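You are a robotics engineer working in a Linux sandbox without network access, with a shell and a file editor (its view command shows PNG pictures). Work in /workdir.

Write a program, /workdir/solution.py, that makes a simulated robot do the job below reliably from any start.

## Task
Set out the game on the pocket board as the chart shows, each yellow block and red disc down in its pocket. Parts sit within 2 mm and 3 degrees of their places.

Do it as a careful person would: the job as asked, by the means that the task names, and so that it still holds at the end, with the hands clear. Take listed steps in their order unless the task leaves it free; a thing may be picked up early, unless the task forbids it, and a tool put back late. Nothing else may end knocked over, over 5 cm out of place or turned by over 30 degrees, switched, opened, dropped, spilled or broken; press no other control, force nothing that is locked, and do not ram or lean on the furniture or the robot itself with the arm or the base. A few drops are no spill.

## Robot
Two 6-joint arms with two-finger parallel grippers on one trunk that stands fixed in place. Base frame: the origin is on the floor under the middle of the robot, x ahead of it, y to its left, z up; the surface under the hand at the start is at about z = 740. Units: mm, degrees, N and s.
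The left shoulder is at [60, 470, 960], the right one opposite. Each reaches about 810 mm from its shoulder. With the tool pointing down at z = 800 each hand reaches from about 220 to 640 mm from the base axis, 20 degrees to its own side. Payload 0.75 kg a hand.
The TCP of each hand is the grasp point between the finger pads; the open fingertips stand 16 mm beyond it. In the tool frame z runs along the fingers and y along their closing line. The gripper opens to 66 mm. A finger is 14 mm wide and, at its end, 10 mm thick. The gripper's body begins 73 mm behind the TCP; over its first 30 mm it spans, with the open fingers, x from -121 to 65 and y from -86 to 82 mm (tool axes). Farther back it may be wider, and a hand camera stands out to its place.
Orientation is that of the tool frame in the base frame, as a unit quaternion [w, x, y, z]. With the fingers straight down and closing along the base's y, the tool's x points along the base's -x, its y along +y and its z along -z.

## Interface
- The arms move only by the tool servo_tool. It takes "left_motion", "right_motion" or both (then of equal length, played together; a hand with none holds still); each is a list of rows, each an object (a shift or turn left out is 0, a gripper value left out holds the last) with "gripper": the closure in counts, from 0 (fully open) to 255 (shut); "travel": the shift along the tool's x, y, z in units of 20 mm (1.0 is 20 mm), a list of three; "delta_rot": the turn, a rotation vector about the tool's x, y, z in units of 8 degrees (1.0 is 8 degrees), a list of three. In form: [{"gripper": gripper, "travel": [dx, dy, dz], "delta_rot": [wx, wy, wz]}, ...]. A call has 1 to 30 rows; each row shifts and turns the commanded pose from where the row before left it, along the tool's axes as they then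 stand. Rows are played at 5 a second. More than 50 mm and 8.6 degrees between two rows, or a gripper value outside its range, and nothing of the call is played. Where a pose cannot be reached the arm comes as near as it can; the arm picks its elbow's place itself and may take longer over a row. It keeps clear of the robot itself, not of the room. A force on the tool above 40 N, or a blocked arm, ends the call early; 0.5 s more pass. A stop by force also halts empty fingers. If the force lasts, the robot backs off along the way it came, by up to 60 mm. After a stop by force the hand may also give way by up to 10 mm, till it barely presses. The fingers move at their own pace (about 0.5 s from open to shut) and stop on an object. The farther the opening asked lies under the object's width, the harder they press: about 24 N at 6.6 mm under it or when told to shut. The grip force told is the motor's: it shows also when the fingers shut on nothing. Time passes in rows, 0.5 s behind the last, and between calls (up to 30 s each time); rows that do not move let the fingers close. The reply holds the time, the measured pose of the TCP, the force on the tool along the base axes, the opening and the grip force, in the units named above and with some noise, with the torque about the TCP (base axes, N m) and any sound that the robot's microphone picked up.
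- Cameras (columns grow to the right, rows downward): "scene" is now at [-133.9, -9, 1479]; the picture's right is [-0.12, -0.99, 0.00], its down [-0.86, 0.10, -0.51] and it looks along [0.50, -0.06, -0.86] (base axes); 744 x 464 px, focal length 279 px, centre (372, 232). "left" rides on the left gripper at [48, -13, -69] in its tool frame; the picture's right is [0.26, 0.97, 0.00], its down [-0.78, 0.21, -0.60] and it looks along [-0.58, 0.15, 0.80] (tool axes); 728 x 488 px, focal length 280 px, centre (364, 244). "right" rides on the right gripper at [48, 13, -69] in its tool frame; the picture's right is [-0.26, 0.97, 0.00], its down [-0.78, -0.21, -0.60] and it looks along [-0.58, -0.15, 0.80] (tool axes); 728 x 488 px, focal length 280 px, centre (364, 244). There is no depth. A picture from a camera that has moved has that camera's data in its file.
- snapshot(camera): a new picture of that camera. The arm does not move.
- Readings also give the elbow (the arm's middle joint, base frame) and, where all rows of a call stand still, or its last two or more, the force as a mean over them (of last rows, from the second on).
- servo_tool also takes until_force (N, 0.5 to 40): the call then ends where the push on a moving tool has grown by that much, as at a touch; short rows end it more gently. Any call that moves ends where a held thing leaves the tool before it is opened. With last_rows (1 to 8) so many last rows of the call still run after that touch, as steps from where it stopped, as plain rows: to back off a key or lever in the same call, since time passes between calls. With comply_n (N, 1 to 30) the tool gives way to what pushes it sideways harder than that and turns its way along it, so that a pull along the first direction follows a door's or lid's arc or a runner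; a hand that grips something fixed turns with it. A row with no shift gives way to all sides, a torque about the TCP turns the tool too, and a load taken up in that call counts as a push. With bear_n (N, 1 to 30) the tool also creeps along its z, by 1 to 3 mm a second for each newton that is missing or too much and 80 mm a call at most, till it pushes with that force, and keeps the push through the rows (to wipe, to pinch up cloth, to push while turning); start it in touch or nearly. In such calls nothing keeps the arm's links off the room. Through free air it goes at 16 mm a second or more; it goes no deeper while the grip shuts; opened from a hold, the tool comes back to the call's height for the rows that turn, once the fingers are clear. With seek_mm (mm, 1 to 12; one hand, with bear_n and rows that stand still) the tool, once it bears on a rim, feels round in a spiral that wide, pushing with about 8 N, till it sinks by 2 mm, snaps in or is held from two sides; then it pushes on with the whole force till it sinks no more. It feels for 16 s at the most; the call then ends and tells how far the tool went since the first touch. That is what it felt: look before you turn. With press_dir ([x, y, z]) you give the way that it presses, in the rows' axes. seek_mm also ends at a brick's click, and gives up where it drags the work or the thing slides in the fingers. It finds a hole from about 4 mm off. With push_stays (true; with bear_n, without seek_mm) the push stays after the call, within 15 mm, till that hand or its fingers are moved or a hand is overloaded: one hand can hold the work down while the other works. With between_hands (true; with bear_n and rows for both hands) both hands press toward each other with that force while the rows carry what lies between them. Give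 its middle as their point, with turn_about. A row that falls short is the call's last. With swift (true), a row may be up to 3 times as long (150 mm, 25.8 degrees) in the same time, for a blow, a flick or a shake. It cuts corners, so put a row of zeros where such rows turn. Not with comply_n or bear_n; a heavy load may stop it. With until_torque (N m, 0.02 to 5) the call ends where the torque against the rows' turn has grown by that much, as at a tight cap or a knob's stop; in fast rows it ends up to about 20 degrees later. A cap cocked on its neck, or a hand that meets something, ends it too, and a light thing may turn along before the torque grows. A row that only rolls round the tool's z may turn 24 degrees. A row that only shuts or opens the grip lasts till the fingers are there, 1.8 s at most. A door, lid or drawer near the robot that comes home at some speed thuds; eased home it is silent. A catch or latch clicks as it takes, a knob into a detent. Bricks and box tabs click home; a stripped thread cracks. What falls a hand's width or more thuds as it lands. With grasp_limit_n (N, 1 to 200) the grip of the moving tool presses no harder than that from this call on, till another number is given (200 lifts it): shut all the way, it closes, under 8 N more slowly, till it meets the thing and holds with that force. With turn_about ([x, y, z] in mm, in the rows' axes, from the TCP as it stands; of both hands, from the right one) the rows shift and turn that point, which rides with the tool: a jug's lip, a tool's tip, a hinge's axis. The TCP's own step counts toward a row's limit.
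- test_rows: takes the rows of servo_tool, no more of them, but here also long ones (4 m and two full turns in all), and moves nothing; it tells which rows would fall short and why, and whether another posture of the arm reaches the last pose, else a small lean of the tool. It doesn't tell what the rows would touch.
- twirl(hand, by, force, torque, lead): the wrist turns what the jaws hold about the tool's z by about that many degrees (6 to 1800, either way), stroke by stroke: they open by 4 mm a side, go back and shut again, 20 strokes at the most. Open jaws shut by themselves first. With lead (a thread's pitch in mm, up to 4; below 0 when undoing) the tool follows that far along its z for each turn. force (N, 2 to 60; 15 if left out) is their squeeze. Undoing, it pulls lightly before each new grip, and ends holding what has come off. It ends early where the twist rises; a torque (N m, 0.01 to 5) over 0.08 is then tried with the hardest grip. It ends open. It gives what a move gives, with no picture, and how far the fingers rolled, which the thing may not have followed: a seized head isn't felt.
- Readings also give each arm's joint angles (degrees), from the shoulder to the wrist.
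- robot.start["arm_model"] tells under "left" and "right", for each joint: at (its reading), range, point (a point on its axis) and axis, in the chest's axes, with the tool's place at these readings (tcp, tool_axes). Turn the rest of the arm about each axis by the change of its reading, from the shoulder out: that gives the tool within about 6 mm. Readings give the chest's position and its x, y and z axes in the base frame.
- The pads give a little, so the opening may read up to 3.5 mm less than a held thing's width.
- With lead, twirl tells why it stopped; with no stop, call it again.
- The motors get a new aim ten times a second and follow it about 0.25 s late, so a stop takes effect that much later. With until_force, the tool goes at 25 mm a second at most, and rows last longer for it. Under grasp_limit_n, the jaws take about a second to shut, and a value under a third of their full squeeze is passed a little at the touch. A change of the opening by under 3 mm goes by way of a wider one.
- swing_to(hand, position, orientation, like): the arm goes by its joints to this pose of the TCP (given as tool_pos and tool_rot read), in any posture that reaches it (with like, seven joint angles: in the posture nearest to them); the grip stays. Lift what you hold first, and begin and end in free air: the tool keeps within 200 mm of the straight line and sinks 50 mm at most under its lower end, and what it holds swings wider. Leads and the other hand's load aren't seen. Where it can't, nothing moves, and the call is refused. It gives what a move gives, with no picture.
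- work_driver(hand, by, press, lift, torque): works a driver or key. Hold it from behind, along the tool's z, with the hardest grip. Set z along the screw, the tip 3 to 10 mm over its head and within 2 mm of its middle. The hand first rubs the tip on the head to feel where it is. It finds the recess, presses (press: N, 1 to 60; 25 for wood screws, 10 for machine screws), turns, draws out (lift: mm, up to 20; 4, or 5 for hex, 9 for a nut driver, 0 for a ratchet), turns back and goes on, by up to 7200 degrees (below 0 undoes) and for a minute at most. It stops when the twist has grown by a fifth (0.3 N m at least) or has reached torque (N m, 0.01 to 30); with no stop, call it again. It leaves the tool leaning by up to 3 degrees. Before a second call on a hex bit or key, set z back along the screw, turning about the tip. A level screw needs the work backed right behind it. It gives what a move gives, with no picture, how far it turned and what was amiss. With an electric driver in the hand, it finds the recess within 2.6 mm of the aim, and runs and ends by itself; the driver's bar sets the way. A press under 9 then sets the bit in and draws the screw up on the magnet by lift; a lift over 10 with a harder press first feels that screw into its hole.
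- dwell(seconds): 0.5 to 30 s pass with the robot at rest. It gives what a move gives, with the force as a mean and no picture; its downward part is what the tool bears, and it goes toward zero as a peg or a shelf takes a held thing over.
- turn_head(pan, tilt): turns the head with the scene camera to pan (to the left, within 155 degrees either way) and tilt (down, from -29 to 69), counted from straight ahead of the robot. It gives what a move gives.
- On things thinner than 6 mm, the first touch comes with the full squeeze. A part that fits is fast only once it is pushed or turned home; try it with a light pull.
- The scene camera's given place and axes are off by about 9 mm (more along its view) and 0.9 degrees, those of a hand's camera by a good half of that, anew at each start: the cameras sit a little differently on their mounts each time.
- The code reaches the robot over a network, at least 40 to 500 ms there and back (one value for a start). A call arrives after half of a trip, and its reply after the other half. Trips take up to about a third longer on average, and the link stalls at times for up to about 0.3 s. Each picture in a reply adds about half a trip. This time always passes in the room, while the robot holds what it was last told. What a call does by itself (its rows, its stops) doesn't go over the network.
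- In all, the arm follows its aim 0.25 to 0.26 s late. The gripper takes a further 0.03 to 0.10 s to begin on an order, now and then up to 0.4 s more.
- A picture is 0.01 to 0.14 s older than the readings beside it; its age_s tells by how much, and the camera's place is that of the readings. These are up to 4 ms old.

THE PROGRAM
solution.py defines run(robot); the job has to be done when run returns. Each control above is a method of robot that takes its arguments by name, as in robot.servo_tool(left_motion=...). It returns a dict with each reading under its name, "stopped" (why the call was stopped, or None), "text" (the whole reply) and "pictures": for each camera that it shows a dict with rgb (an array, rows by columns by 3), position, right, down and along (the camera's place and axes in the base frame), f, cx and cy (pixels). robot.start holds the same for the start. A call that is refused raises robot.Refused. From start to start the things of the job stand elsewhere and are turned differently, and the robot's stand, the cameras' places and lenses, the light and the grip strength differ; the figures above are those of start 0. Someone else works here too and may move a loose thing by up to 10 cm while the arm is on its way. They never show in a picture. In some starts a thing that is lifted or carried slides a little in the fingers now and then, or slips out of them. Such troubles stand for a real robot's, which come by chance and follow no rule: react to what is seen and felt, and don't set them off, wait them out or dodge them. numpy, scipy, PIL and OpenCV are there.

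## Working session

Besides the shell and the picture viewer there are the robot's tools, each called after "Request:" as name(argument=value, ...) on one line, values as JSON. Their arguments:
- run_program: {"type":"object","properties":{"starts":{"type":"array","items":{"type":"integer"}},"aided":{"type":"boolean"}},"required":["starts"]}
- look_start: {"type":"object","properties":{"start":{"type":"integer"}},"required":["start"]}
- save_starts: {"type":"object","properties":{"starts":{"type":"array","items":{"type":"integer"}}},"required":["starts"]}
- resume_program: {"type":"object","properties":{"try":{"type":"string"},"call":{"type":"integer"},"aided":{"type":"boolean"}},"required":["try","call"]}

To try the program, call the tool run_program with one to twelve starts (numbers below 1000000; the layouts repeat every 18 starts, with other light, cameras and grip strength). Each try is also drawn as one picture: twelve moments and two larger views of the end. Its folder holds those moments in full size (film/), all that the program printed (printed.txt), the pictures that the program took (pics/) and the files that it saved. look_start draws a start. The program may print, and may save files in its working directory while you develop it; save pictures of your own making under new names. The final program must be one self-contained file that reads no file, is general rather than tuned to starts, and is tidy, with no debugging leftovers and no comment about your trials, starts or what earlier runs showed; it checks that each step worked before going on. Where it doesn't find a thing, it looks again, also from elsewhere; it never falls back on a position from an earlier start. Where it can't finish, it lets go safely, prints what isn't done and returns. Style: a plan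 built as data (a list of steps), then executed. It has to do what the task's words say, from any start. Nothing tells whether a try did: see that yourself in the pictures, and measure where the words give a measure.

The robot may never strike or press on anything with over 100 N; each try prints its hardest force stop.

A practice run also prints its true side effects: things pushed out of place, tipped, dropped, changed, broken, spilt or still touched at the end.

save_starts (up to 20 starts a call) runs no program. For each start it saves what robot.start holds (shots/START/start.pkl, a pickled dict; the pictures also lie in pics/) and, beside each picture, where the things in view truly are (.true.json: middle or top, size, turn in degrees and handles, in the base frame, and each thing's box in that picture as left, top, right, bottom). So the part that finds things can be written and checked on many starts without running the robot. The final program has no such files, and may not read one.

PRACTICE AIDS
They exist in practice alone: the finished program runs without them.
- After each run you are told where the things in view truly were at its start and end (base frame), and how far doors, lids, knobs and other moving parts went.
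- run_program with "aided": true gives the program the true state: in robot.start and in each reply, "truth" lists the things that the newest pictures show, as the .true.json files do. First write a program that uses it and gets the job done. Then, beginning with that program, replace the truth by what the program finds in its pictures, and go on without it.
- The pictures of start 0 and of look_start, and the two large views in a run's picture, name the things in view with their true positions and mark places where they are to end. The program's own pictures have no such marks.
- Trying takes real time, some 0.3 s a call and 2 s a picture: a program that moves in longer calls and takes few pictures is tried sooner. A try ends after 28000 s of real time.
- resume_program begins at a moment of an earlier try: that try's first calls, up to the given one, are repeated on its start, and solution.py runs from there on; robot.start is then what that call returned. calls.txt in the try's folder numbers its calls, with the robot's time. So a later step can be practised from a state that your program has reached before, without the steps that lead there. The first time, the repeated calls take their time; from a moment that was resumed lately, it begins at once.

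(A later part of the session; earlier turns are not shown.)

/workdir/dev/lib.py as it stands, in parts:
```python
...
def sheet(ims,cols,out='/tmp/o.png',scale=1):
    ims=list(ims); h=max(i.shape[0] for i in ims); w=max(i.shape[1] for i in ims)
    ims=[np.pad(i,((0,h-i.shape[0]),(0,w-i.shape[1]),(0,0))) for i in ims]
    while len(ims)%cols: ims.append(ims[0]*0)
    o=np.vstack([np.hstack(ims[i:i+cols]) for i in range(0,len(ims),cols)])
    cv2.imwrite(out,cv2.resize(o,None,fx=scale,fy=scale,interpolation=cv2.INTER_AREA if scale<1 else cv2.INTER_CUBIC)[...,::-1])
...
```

View /tmp/o.png

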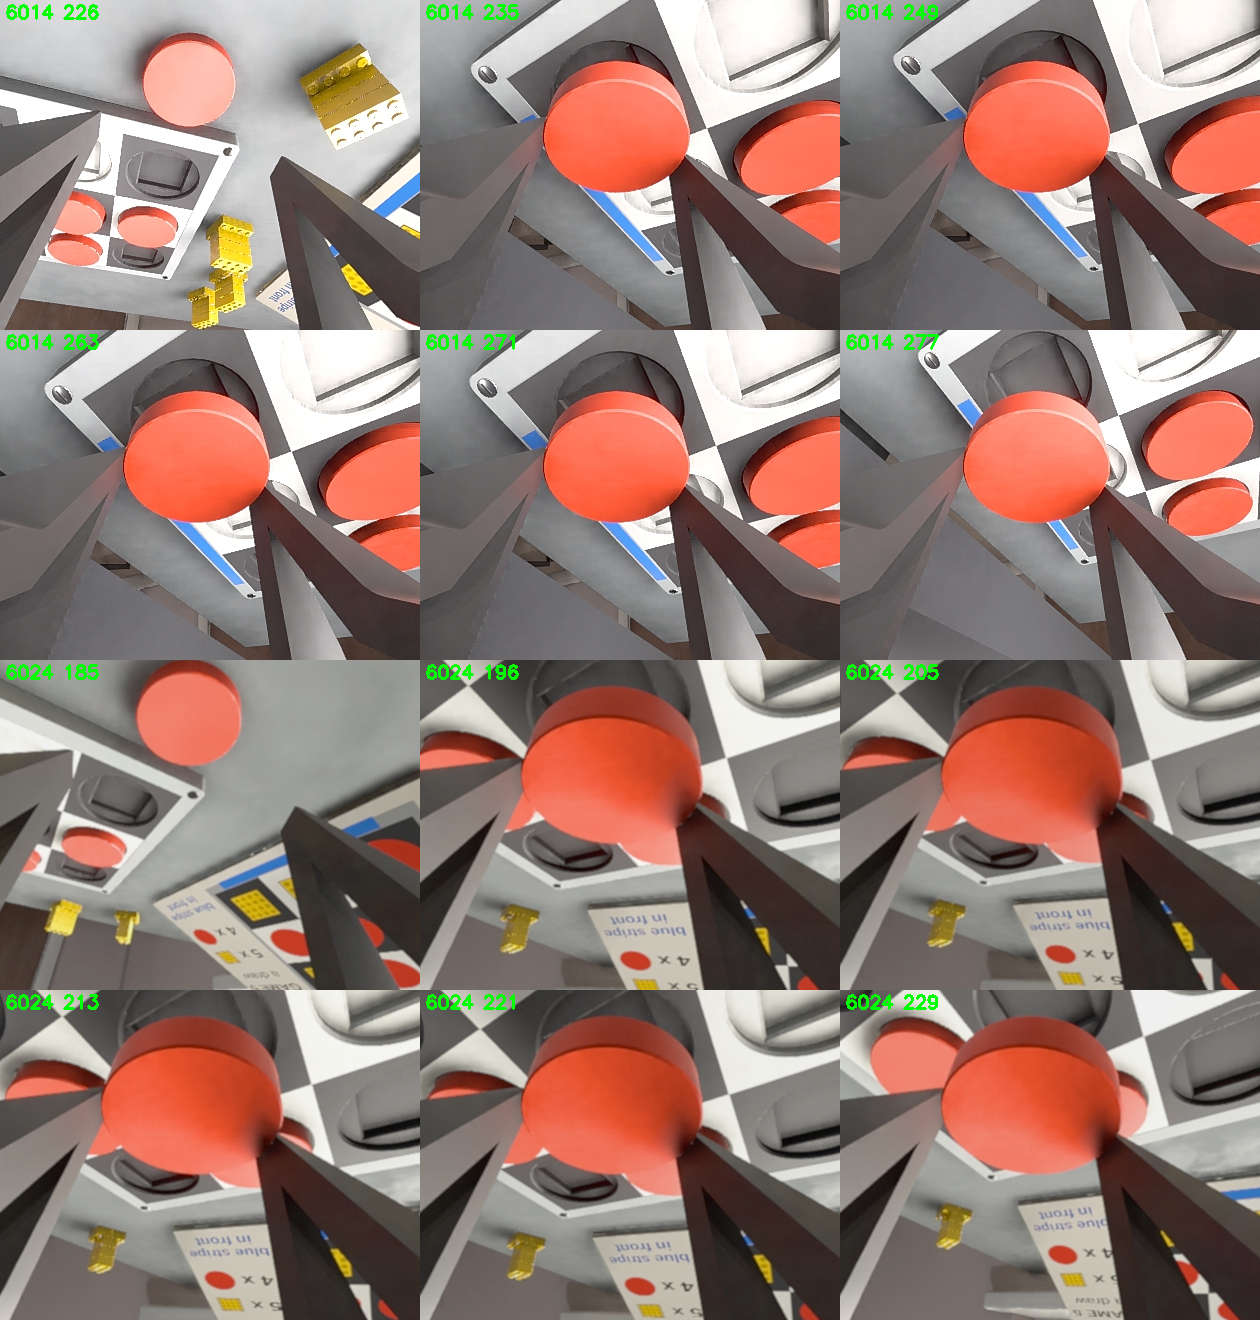

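Request:
run_program(starts=[7008,7009,7010,7011,7012,7013,7014,7015,7016,7017,7018,7019])

```text
start 7008: the program ran to its end; ended at 1102 s after 472 calls; force stops 0; side effects: none; picture: runs/041_start7008/film.png
truly, at the start (base frame, mm): glued block middle [327.0, -206.0, 759.0], turned -131.0 degrees; thick disc middle [458.0, -189.0, 746.0], turned -171.0 degrees; glued block middle [586.0, -98.0, 759.0], turned 13.0 degrees; glued block middle [555.0, 320.0, 759.0], turned 22.0 degrees; thick disc middle [558.0, -10.0, 746.0], turned -135.0 degrees; thick disc middle [452.0, 260.0, 746.0], turned -178.0 degrees; thick disc middle [379.0, 143.0, 746.0], turned 38.0 degrees; glued block middle [499.0, 158.0, 759.0], turned 40.0 degrees; glued block middle [610.0, 208.0, 759.0], turned 170.0 degrees; yellow lead middle [371.0, 465.0, 743.0]; yellow plug middle [481.0, 435.0, 746.0], turned -90.0 degrees
truly, at the end (base frame, mm): glued block middle [364.0, -63.0, 763.0], turned -90.0 degrees; thick disc middle [427.0, -62.0, 755.0], turned -156.0 degrees; glued block middle [489.0, -62.0, 763.0], turned 0.0 degrees; glued block middle [365.0, 1.0, 763.0], turned 0.0 degrees; thick disc middle [489.0, 0.0, 755.0], turned -120.0 degrees; thick disc middle [427.0, 1.0, 755.0], turned 153.0 degrees; thick disc middle [365.0, 62.0, 755.0], turned 23.0 degrees; glued block middle [427.0, 62.0, 763.0], turned 1.0 degrees; glued block middle [489.0, 62.0, 763.0], turned -180.0 degrees; yellow lead middle [371.0, 465.0, 743.0]; yellow plug middle [481.0, 435.0, 746.0], turned -90.0 degrees; yellow plug middle [481.0, 495.0, 746.0], turned -90.0 degrees
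The game is set out.

start 7009: the program ran to its end; ended at 1045 s after 454 calls; force stops 0; side effects: none; picture: runs/041_start7009/film.png
truly, at the start (base frame, mm): glued block middle [413.0, -250.0, 759.0], turned -2.0 degrees; thick disc middle [626.0, -257.0, 746.0], turned 12.0 degrees; glued block middle [535.0, -88.0, 759.0], turned 154.0 degrees; glued block middle [524.0, 16.0, 759.0], turned 172.0 degrees; thick disc middle [298.0, -251.0, 746.0], turned 119.0 degrees; thick disc middle [523.0, 154.0, 746.0], turned 49.0 degrees; thick disc middle [337.0, 129.0, 746.0], turned -173.0 degrees; glued block middle [376.0, 197.0, 759.0], turned -54.0 degrees; glued block middle [427.0, 134.0, 759.0], turned 46.0 degrees
truly, at the end (base frame, mm): glued block middle [314.0, -113.0, 763.0], turned 0.0 degrees; thick disc middle [439.0, -50.0, 755.0], turned 42.0 degrees; glued block middle [439.0, -113.0, 763.0], turned -180.0 degrees; glued block middle [439.0, 12.0, 763.0], turned 180.0 degrees; thick disc middle [377.0, -112.0, 755.0], turned 134.0 degrees; thick disc middle [377.0, -50.0, 755.0], turned 20.0 degrees; thick disc middle [315.0, 12.0, 755.0], turned 172.0 degrees; glued block middle [316.0, -50.0, 763.0], turned -90.0 degrees; glued block middle [378.0, 13.0, 763.0], turned 0.0 degrees; yellow lead middle [321.0, 415.0, 743.0]; yellow plug middle [431.0, 385.0, 746.0], turned -90.0 degrees; yellow plug middle [431.0, 445.0, 746.0], turned -90.0 degrees
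The game is set out.

start 7010: the program ran to its end; ended at 955 s after 418 calls; force stops 0; side effects: none; picture: runs/041_start7010/film.png
truly, at the start (base frame, mm): glued block middle [528.0, -147.0, 759.0], turned 62.0 degrees; thick disc middle [424.0, -274.0, 746.0], turned -95.0 degrees; glued block middle [518.0, -29.0, 759.0], turned -151.0 degrees; glued block middle [469.0, -205.0, 759.0], turned 79.0 degrees; thick disc middle [263.0, -231.0, 746.0], turned 63.0 degrees; thick disc middle [601.0, 89.0, 746.0], turned -42.0 degrees; thick disc middle [399.0, 125.0, 746.0], turned 163.0 degrees; glued block middle [532.0, 57.0, 759.0], turned 85.0 degrees; glued block middle [465.0, 214.0, 759.0], turned 137.0 degrees; game chart middle [687.0, -140.0, 786.0], turned -93.0 degrees; yellow plug middle [431.0, 385.0, 746.0], turned -90.0 degrees; yellow lead middle [321.0, 415.0, 743.0]; yellow plug middle [431.0, 445.0, 746.0], turned -90.0 degrees
truly, at the end (base frame, mm): glued block middle [438.0, -113.0, 763.0], turned 90.0 degrees; thick disc middle [377.0, -112.0, 755.0], turned -80.0 degrees; glued block middle [315.0, -50.0, 763.0], turned 180.0 degrees; glued block middle [315.0, -113.0, 763.0], turned 90.0 degrees; thick disc middle [377.0, -51.0, 755.0], turned 18.0 degrees; thick disc middle [439.0, -49.0, 755.0], turned -71.0 degrees; thick disc middle [315.0, 11.0, 755.0], turned 148.0 degrees; glued block middle [439.0, 12.0, 763.0], turned 0.0 degrees; glued block middle [377.0, 12.0, 763.0], turned 90.0 degrees; yellow lead middle [321.0, 415.0, 743.0]; yellow plug middle [431.0, 385.0, 746.0], turned -90.0 degrees; yellow plug middle [431.0, 445.0, 746.0], turned -90.0 degrees
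The game is set out.

start 7011: the program ran to its end; ended at 1104 s after 456 calls; force stops 0; side effects: none; picture: runs/041_start7011/film.png
truly, at the start (base frame, mm): glued block middle [482.0, -179.0, 759.0], turned 38.0 degrees; thick disc middle [361.0, -254.0, 746.0], turned 0.0 degrees; glued block middle [540.0, -275.0, 759.0], turned -27.0 degrees; glued block middle [473.0, 117.0, 759.0], turned -67.0 degrees; thick disc middle [263.0, -367.0, 746.0], turned 56.0 degrees; thick disc middle [444.0, 46.0, 746.0], turned -33.0 degrees; thick disc middle [264.0, 74.0, 746.0], turned -147.0 degrees; glued block middle [424.0, -298.0, 759.0], turned 68.0 degrees; glued block middle [465.0, -93.0, 759.0], turned 80.0 degrees; game chart middle [652.0, -53.0, 786.0], turned -93.0 degrees; yellow plug middle [381.0, 335.0, 746.0], turned -90.0 degrees; yellow lead middle [271.0, 365.0, 743.0]
truly, at the end (base frame, mm): glued block middle [389.0, -162.0, 763.0], turned 0.0 degrees; thick disc middle [388.0, -100.0, 755.0], turned 15.0 degrees; glued block middle [265.0, -100.0, 763.0], turned 1.0 degrees; glued block middle [327.0, -38.0, 763.0], turned -90.0 degrees; thick disc middle [326.0, -162.0, 755.0], turned 85.0 degrees; thick disc middle [327.0, -99.0, 755.0], turned -3.0 degrees; thick disc middle [264.0, -38.0, 755.0], turned -147.0 degrees; glued block middle [264.0, -162.0, 763.0], turned -90.0 degrees; glued block middle [389.0, -38.0, 763.0], turned -180.0 degrees; yellow lead middle [271.0, 365.0, 743.0]; yellow plug middle [381.0, 395.0, 746.0], turned -90.0 degrees; yellow plug middle [381.0, 335.0, 746.0], turned -90.0 degrees
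Looking again: a yellow block is not where it was.
The game is set out.

start 7012: the program ran to its end; ended at 1260 s after 530 calls; force stops 0; side effects: none; picture: runs/041_start7012/film.png
truly, at the start (base frame, mm): glued block middle [518.0, 109.0, 759.0], turned 151.0 degrees; thick disc middle [442.0, -246.0, 746.0], turned 66.0 degrees; glued block middle [520.0, -241.0, 759.0], turned 42.0 degrees; glued block middle [458.0, 186.0, 759.0], turned -2.0 degrees; thick disc middle [277.0, -234.0, 746.0], turned -130.0 degrees; thick disc middle [509.0, -51.0, 746.0], turned -149.0 degrees; thick disc middle [280.0, 129.0, 746.0], turned 158.0 degrees; glued block middle [604.0, 154.0, 759.0], turned 82.0 degrees; glued block middle [381.0, 137.0, 759.0], turned 82.0 degrees; yellow plug middle [431.0, 385.0, 746.0], turned -90.0 degrees; yellow lead middle [321.0, 415.0, 743.0]
truly, at the end (base frame, mm): glued block middle [439.0, 12.0, 763.0], turned 90.0 degrees; thick disc middle [377.0, -112.0, 755.0], turned 80.0 degrees; glued block middle [438.0, -113.0, 763.0], turned 90.0 degrees; glued block middle [377.0, 12.0, 763.0], turned 180.0 degrees; thick disc middle [376.0, -50.0, 755.0], turned -159.0 degrees; thick disc middle [439.0, -51.0, 755.0], turned -133.0 degrees; thick disc middle [314.0, 12.0, 755.0], turned 158.0 degrees; glued block middle [315.0, -112.0, 763.0], turned 0.0 degrees; glued block middle [315.0, -50.0, 763.0], turned -90.0 degrees; yellow lead middle [321.0, 415.0, 743.0]; yellow plug middle [431.0, 385.0, 746.0], turned -90.0 degrees; yellow plug middle [431.0, 445.0, 746.0], turned -90.0 degrees
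The game is set out.

start 7013: the program ran to its end; ended at 1411 s after 536 calls; force stops 0; side effects: none; picture: runs/041_start7013/film.png
truly, at the start (base frame, mm): glued block middle [298.0, -256.0, 759.0], turned -85.0 degrees; thick disc middle [437.0, -276.0, 746.0], turned -30.0 degrees; glued block middle [594.0, -169.0, 759.0], turned -34.0 degrees; glued block middle [583.0, -94.0, 759.0], turned -102.0 degrees; thick disc middle [652.0, -255.0, 746.0], turned -74.0 degrees; thick disc middle [524.0, 169.0, 746.0], turned -143.0 degrees; thick disc middle [483.0, 49.0, 746.0], turned -41.0 degrees; glued block middle [575.0, 73.0, 759.0], turned 171.0 degrees; glued block middle [328.0, 152.0, 759.0], turned -116.0 degrees
truly, at the end (base frame, mm): glued block middle [365.0, -162.0, 763.0], turned -90.0 degrees; thick disc middle [427.0, -161.0, 755.0], turned -14.0 degrees; glued block middle [488.0, -163.0, 763.0], turned -90.0 degrees; glued block middle [488.0, -38.0, 763.0], turned -90.0 degrees; thick disc middle [489.0, -100.0, 755.0], turned -58.0 degrees; thick disc middle [365.0, -38.0, 755.0], turned -173.0 degrees; thick disc middle [427.0, -99.0, 755.0], turned 34.0 degrees; glued block middle [365.0, -101.0, 763.0], turned 90.0 degrees; glued block middle [427.0, -38.0, 763.0], turned 180.0 degrees; yellow lead middle [371.0, 365.0, 743.0]; yellow plug middle [481.0, 395.0, 746.0], turned -90.0 degrees; yellow plug middle [481.0, 335.0, 746.0], turned -90.0 degrees
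The game is set out.

start 7014: the program ran to its end; ended at 996 s after 424 calls; force stops 0; side effects: none; picture: runs/041_start7014/film.png
truly, at the start (base frame, mm): glued block middle [500.0, -274.0, 759.0], turned -18.0 degrees; thick disc middle [515.0, -207.0, 746.0], turned -70.0 degrees; glued block middle [586.0, -250.0, 759.0], turned -64.0 degrees; glued block middle [525.0, 226.0, 759.0], turned -9.0 degrees; thick disc middle [425.0, -231.0, 746.0], turned -9.0 degrees; thick disc middle [499.0, 87.0, 746.0], turned 29.0 degrees; thick disc middle [398.0, 212.0, 746.0], turned 12.0 degrees; glued block middle [323.0, 113.0, 759.0], turned -91.0 degrees; glued block middle [395.0, 101.0, 759.0], turned 130.0 degrees; yellow plug middle [481.0, 385.0, 746.0], turned -90.0 degrees
truly, at the end (base frame, mm): glued block middle [365.0, -112.0, 763.0], turned 0.0 degrees; thick disc middle [489.0, -50.0, 755.0], turned -55.0 degrees; glued block middle [488.0, -112.0, 763.0], turned 0.0 degrees; glued block middle [489.0, 12.0, 763.0], turned -90.0 degrees; thick disc middle [427.0, -112.0, 755.0], turned 6.0 degrees; thick disc middle [427.0, -50.0, 755.0], turned 59.0 degrees; thick disc middle [365.0, 13.0, 755.0], turned -3.0 degrees; glued block middle [365.0, -50.0, 763.0], turned -180.0 degrees; glued block middle [427.0, 12.0, 763.0], turned 0.0 degrees; yellow lead middle [371.0, 416.0, 743.0]; yellow plug middle [481.0, 385.0, 746.0], turned -90.0 degrees; yellow plug middle [481.0, 445.0, 746.0], turned -90.0 degrees
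The game is set out.

start 7015: the program ran to its end; ended at 1213 s after 508 calls; force stops 0; side effects: none; picture: runs/041_start7015/film.png
truly, at the start (base frame, mm): glued block middle [612.0, 129.0, 759.0], turned -76.0 degrees; thick disc middle [618.0, -192.0, 746.0], turned 7.0 degrees; glued block middle [369.0, -239.0, 759.0], turned -165.0 degrees; glued block middle [427.0, -172.0, 759.0], turned 151.0 degrees; thick disc middle [354.0, -166.0, 746.0], turned -123.0 degrees; thick disc middle [590.0, -15.0, 746.0], turned -168.0 degrees; thick disc middle [440.0, 194.0, 746.0], turned 76.0 degrees; glued block middle [491.0, -148.0, 759.0], turned 172.0 degrees; glued block middle [536.0, 256.0, 759.0], turned -13.0 degrees; yellow lead middle [371.0, 465.0, 743.0]; yellow plug middle [481.0, 435.0, 746.0], turned -90.0 degrees
truly, at the end (base frame, mm): glued block middle [489.0, 62.0, 763.0], turned -90.0 degrees; thick disc middle [427.0, 0.0, 755.0], turned 37.0 degrees; glued block middle [365.0, -62.0, 763.0], turned 179.0 degrees; glued block middle [365.0, 0.0, 763.0], turned 90.0 degrees; thick disc middle [427.0, -63.0, 755.0], turned -123.0 degrees; thick disc middle [489.0, 0.0, 755.0], turned -138.0 degrees; thick disc middle [365.0, 62.0, 755.0], turned 61.0 degrees; glued block middle [489.0, -62.0, 763.0], turned 180.0 degrees; glued block middle [426.0, 63.0, 763.0], turned -90.0 degrees; yellow lead middle [371.0, 465.0, 743.0]; yellow plug middle [481.0, 435.0, 746.0], turned -90.0 degrees; yellow plug middle [481.0, 495.0, 746.0], turned -90.0 degrees
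The game is set out.

start 7016: the program ran to its end; ended at 1076 s after 432 calls; force stops 0; side effects: none; picture: runs/041_start7016/film.png
truly, at the start (base frame, mm): glued block middle [591.0, -143.0, 759.0], turned -85.0 degrees; thick disc middle [499.0, -332.0, 746.0], turned 154.0 degrees; glued block middle [416.0, -404.0, 759.0], turned -113.0 degrees; glued block middle [598.0, -321.0, 759.0], turned -161.0 degrees; thick disc middle [346.0, -311.0, 746.0], turned -115.0 degrees; thick disc middle [357.0, 6.0, 746.0], turned 3.0 degrees; thick disc middle [568.0, 2.0, 746.0], turned 3.0 degrees; glued block middle [502.0, 26.0, 759.0], turned -10.0 degrees; glued block middle [316.0, 117.0, 759.0], turned 22.0 degrees
truly, at the end (base frame, mm): glued block middle [488.0, -88.0, 763.0], turned 0.0 degrees; thick disc middle [488.0, -150.0, 755.0], turned 169.0 degrees; glued block middle [365.0, -212.0, 763.0], turned -90.0 degrees; glued block middle [489.0, -212.0, 763.0], turned 180.0 degrees; thick disc middle [426.0, -212.0, 755.0], turned -115.0 degrees; thick disc middle [427.0, -150.0, 755.0], turned 18.0 degrees; thick disc middle [365.0, -88.0, 755.0], turned -27.0 degrees; glued block middle [426.0, -89.0, 763.0], turned 0.0 degrees; glued block middle [365.0, -150.0, 763.0], turned 0.0 degrees; yellow lead middle [371.0, 315.0, 743.0]; yellow plug middle [481.0, 345.0, 746.0], turned -90.0 degrees; yellow plug middle [481.0, 285.0, 746.0], turned -90.0 degrees
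The game is set out.

start 7017: the program ran to its end; ended at 1354 s after 577 calls; force stops 0; side effects: none; picture: runs/041_start7017/film.png
truly, at the start (base frame, mm): glued block middle [469.0, -188.0, 759.0], turned -72.0 degrees; thick disc middle [326.0, -166.0, 746.0], turned -143.0 degrees; glued block middle [492.0, -93.0, 759.0], turned 71.0 degrees; glued block middle [529.0, 38.0, 759.0], turned -152.0 degrees; thick disc middle [367.0, -81.0, 746.0], turned -95.0 degrees; thick disc middle [455.0, 247.0, 746.0], turned 142.0 degrees; thick disc middle [575.0, 240.0, 746.0], turned 90.0 degrees; glued block middle [534.0, -174.0, 759.0], turned -45.0 degrees; glued block middle [306.0, 308.0, 759.0], turned -41.0 degrees; yellow plug middle [431.0, 485.0, 746.0], turned -90.0 degrees; yellow plug middle [431.0, 545.0, 746.0], turned -90.0 degrees; yellow lead middle [321.0, 515.0, 743.0]; game chart middle [697.0, 21.0, 786.0], turned -90.0 degrees
truly, at the end (base frame, mm): glued block middle [315.0, -13.0, 763.0], turned -90.0 degrees; thick disc middle [377.0, 49.0, 755.0], turned 81.0 degrees; glued block middle [439.0, -12.0, 763.0], turned -180.0 degrees; glued block middle [438.0, 113.0, 763.0], turned 180.0 degrees; thick disc middle [377.0, -12.0, 755.0], turned -95.0 degrees; thick disc middle [314.0, 112.0, 755.0], turned 106.0 degrees; thick disc middle [439.0, 50.0, 755.0], turned 60.0 degrees; glued block middle [315.0, 50.0, 763.0], turned 0.0 degrees; glued block middle [377.0, 113.0, 763.0], turned -90.0 degrees; yellow lead middle [321.0, 515.0, 743.0]; yellow plug middle [431.0, 485.0, 746.0], turned -90.0 degrees; yellow plug middle [431.0, 545.0, 746.0], turned -90.0 degrees
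The game is set out.

start 7018: the program ran to its end; ended at 1168 s after 495 calls; force stops 0; side effects: none; picture: runs/041_start7018/film.png
truly, at the start (base frame, mm): glued block middle [454.0, -338.0, 759.0], turned -34.0 degrees; thick disc middle [520.0, -257.0, 746.0], turned -18.0 degrees; glued block middle [585.0, -38.0, 759.0], turned 138.0 degrees; glued block middle [521.0, -330.0, 759.0], turned -52.0 degrees; thick disc middle [373.0, -284.0, 746.0], turned -37.0 degrees; thick disc middle [551.0, 197.0, 746.0], turned -124.0 degrees; thick disc middle [324.0, 131.0, 746.0], turned 6.0 degrees; glued block middle [571.0, 55.0, 759.0], turned 74.0 degrees; glued block middle [413.0, 133.0, 759.0], turned 51.0 degrees; yellow plug middle [481.0, 335.0, 746.0], turned -90.0 degrees; yellow lead middle [371.0, 365.0, 743.0]; game chart middle [735.0, -76.0, 786.0], turned -91.0 degrees; yellow plug middle [481.0, 395.0, 746.0], turned -90.0 degrees
truly, at the end (base frame, mm): glued block middle [366.0, -161.0, 763.0], turned 0.0 degrees; thick disc middle [489.0, -101.0, 755.0], turned -3.0 degrees; glued block middle [489.0, -38.0, 763.0], turned 180.0 degrees; glued block middle [489.0, -162.0, 763.0], turned 0.0 degrees; thick disc middle [426.0, -162.0, 755.0], turned -22.0 degrees; thick disc middle [365.0, -39.0, 755.0], turned -153.0 degrees; thick disc middle [428.0, -100.0, 755.0], turned 66.0 degrees; glued block middle [365.0, -100.0, 763.0], turned 0.0 degrees; glued block middle [427.0, -38.0, 763.0], turned 0.0 degrees; yellow lead middle [371.0, 365.0, 743.0]; yellow plug middle [481.0, 395.0, 746.0], turned -90.0 degrees; yellow plug middle [481.0, 335.0, 746.0], turned -90.0 degrees
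The game is set out.

start 7019: the program ran to its end; ended at 1285 s after 543 calls; force stops 0; side effects: none; picture: runs/041_start7019/film.png
truly, at the start (base frame, mm): glued block middle [632.0, -229.0, 759.0], turned -14.0 degrees; thick disc middle [516.0, -222.0, 746.0], turned -146.0 degrees; glued block middle [406.0, -210.0, 759.0], turned -165.0 degrees; glued block middle [452.0, 92.0, 759.0], turned -136.0 degrees; thick disc middle [276.0, -211.0, 746.0], turned -171.0 degrees; thick disc middle [332.0, 127.0, 746.0], turned 101.0 degrees; thick disc middle [360.0, 225.0, 746.0], turned -177.0 degrees; glued block middle [545.0, 120.0, 759.0], turned 67.0 degrees; glued block middle [484.0, 255.0, 759.0], turned -171.0 degrees; yellow plug middle [431.0, 385.0, 746.0], turned -90.0 degrees; yellow lead middle [321.0, 415.0, 743.0]; yellow plug middle [431.0, 445.0, 746.0], turned -90.0 degrees; game chart middle [691.0, -38.0, 786.0], turned -90.0 degrees
truly, at the end (base frame, mm): glued block middle [439.0, -113.0, 763.0], turned 0.0 degrees; thick disc middle [439.0, -51.0, 755.0], turned -131.0 degrees; glued block middle [315.0, -112.0, 763.0], turned -180.0 degrees; glued block middle [377.0, 13.0, 763.0], turned 180.0 degrees; thick disc middle [377.0, -113.0, 755.0], turned -167.0 degrees; thick disc middle [315.0, 12.0, 755.0], turned 86.0 degrees; thick disc middle [377.0, -51.0, 755.0], turned 168.0 degrees; glued block middle [439.0, 12.0, 763.0], turned 0.0 degrees; glued block middle [315.0, -50.0, 763.0], turned 90.0 degrees; yellow lead middle [321.0, 415.0, 743.0]; yellow plug middle [431.0, 385.0, 746.0], turned -90.0 degrees; yellow plug middle [431.0, 445.0, 746.0], turned -90.0 degrees
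The game is set out.
```

```bash
cd /workdir; cmp solution.py runs/041_start7019/solution.py && echo same-as-tried; grep -nE 'DEV|note\(|keep\(|open\(|pickle|truth|MOVES|TODO|trial[s ]|start [0-9]' solution.py; awk 'length>120' solution.py | wc -l; python3 -m pyflakes solution.py 2>&1 | head -3; grep -h . runs/0{38,39,41}_*/printed.txt | cut -c1-60 | sort | uniq -c
cd dev; cat > z5.py <<'E'
from lib import *
ims=[]
for r in ('038_start6020','039_start6029'):
    fs=sorted(glob.glob(f'/workdir/runs/{r}/pics/*_scene.png')); print([os.path.basename(f)[:3] for f in fs])
    fs=fs[2:]; fs=fs[:3]+fs[-1:] if len(fs)>3 else fs+fs[-1:]*(4-len(fs))
    for f in fs:
        im=cv2.resize(cv2.imread(f)[130:320,290:510,::-1],None,fx=1.7,fy=1.7,interpolation=cv2.INTER_CUBIC); cv2.putText(im,r[-4:]+' '+os.path.basename(f)[:3],(5,18),0,.6,(0,160,0),2); ims.append(im)
sheet(ims,4)
E
python3 z5.py
```

```text
same-as-tried
0
python3.13: No module named pyflakes
      2 Looking again: a red disc does not go into its pocket.
      8 Looking again: a yellow block is not where it was.
      1 Looking again: the left arm was stopped: stopped in row 11 (
      1 Looking again: the right arm was stopped: stopped in row 6 (
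     36 The game is set out.
['000', '012', '013', '191', '537']
['000', '012', '013', '225', '369', '602']
```

View /tmp/o.png

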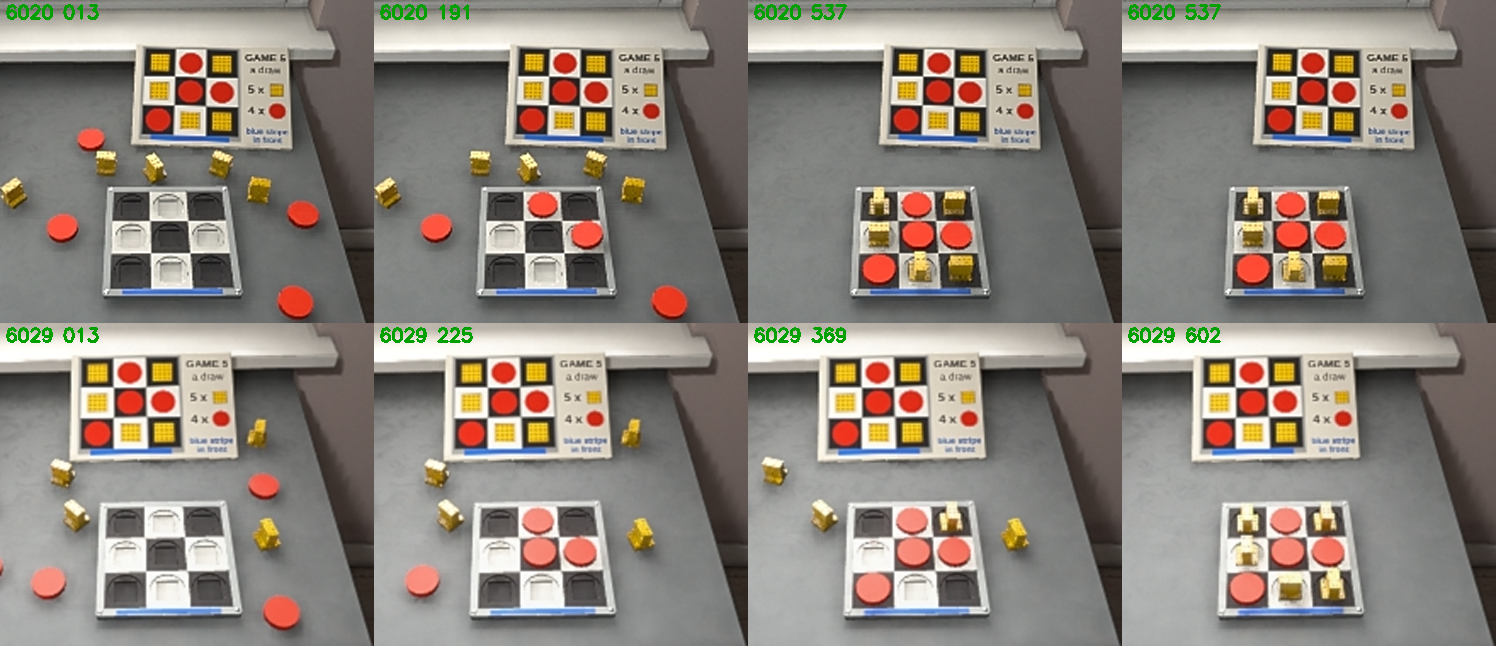

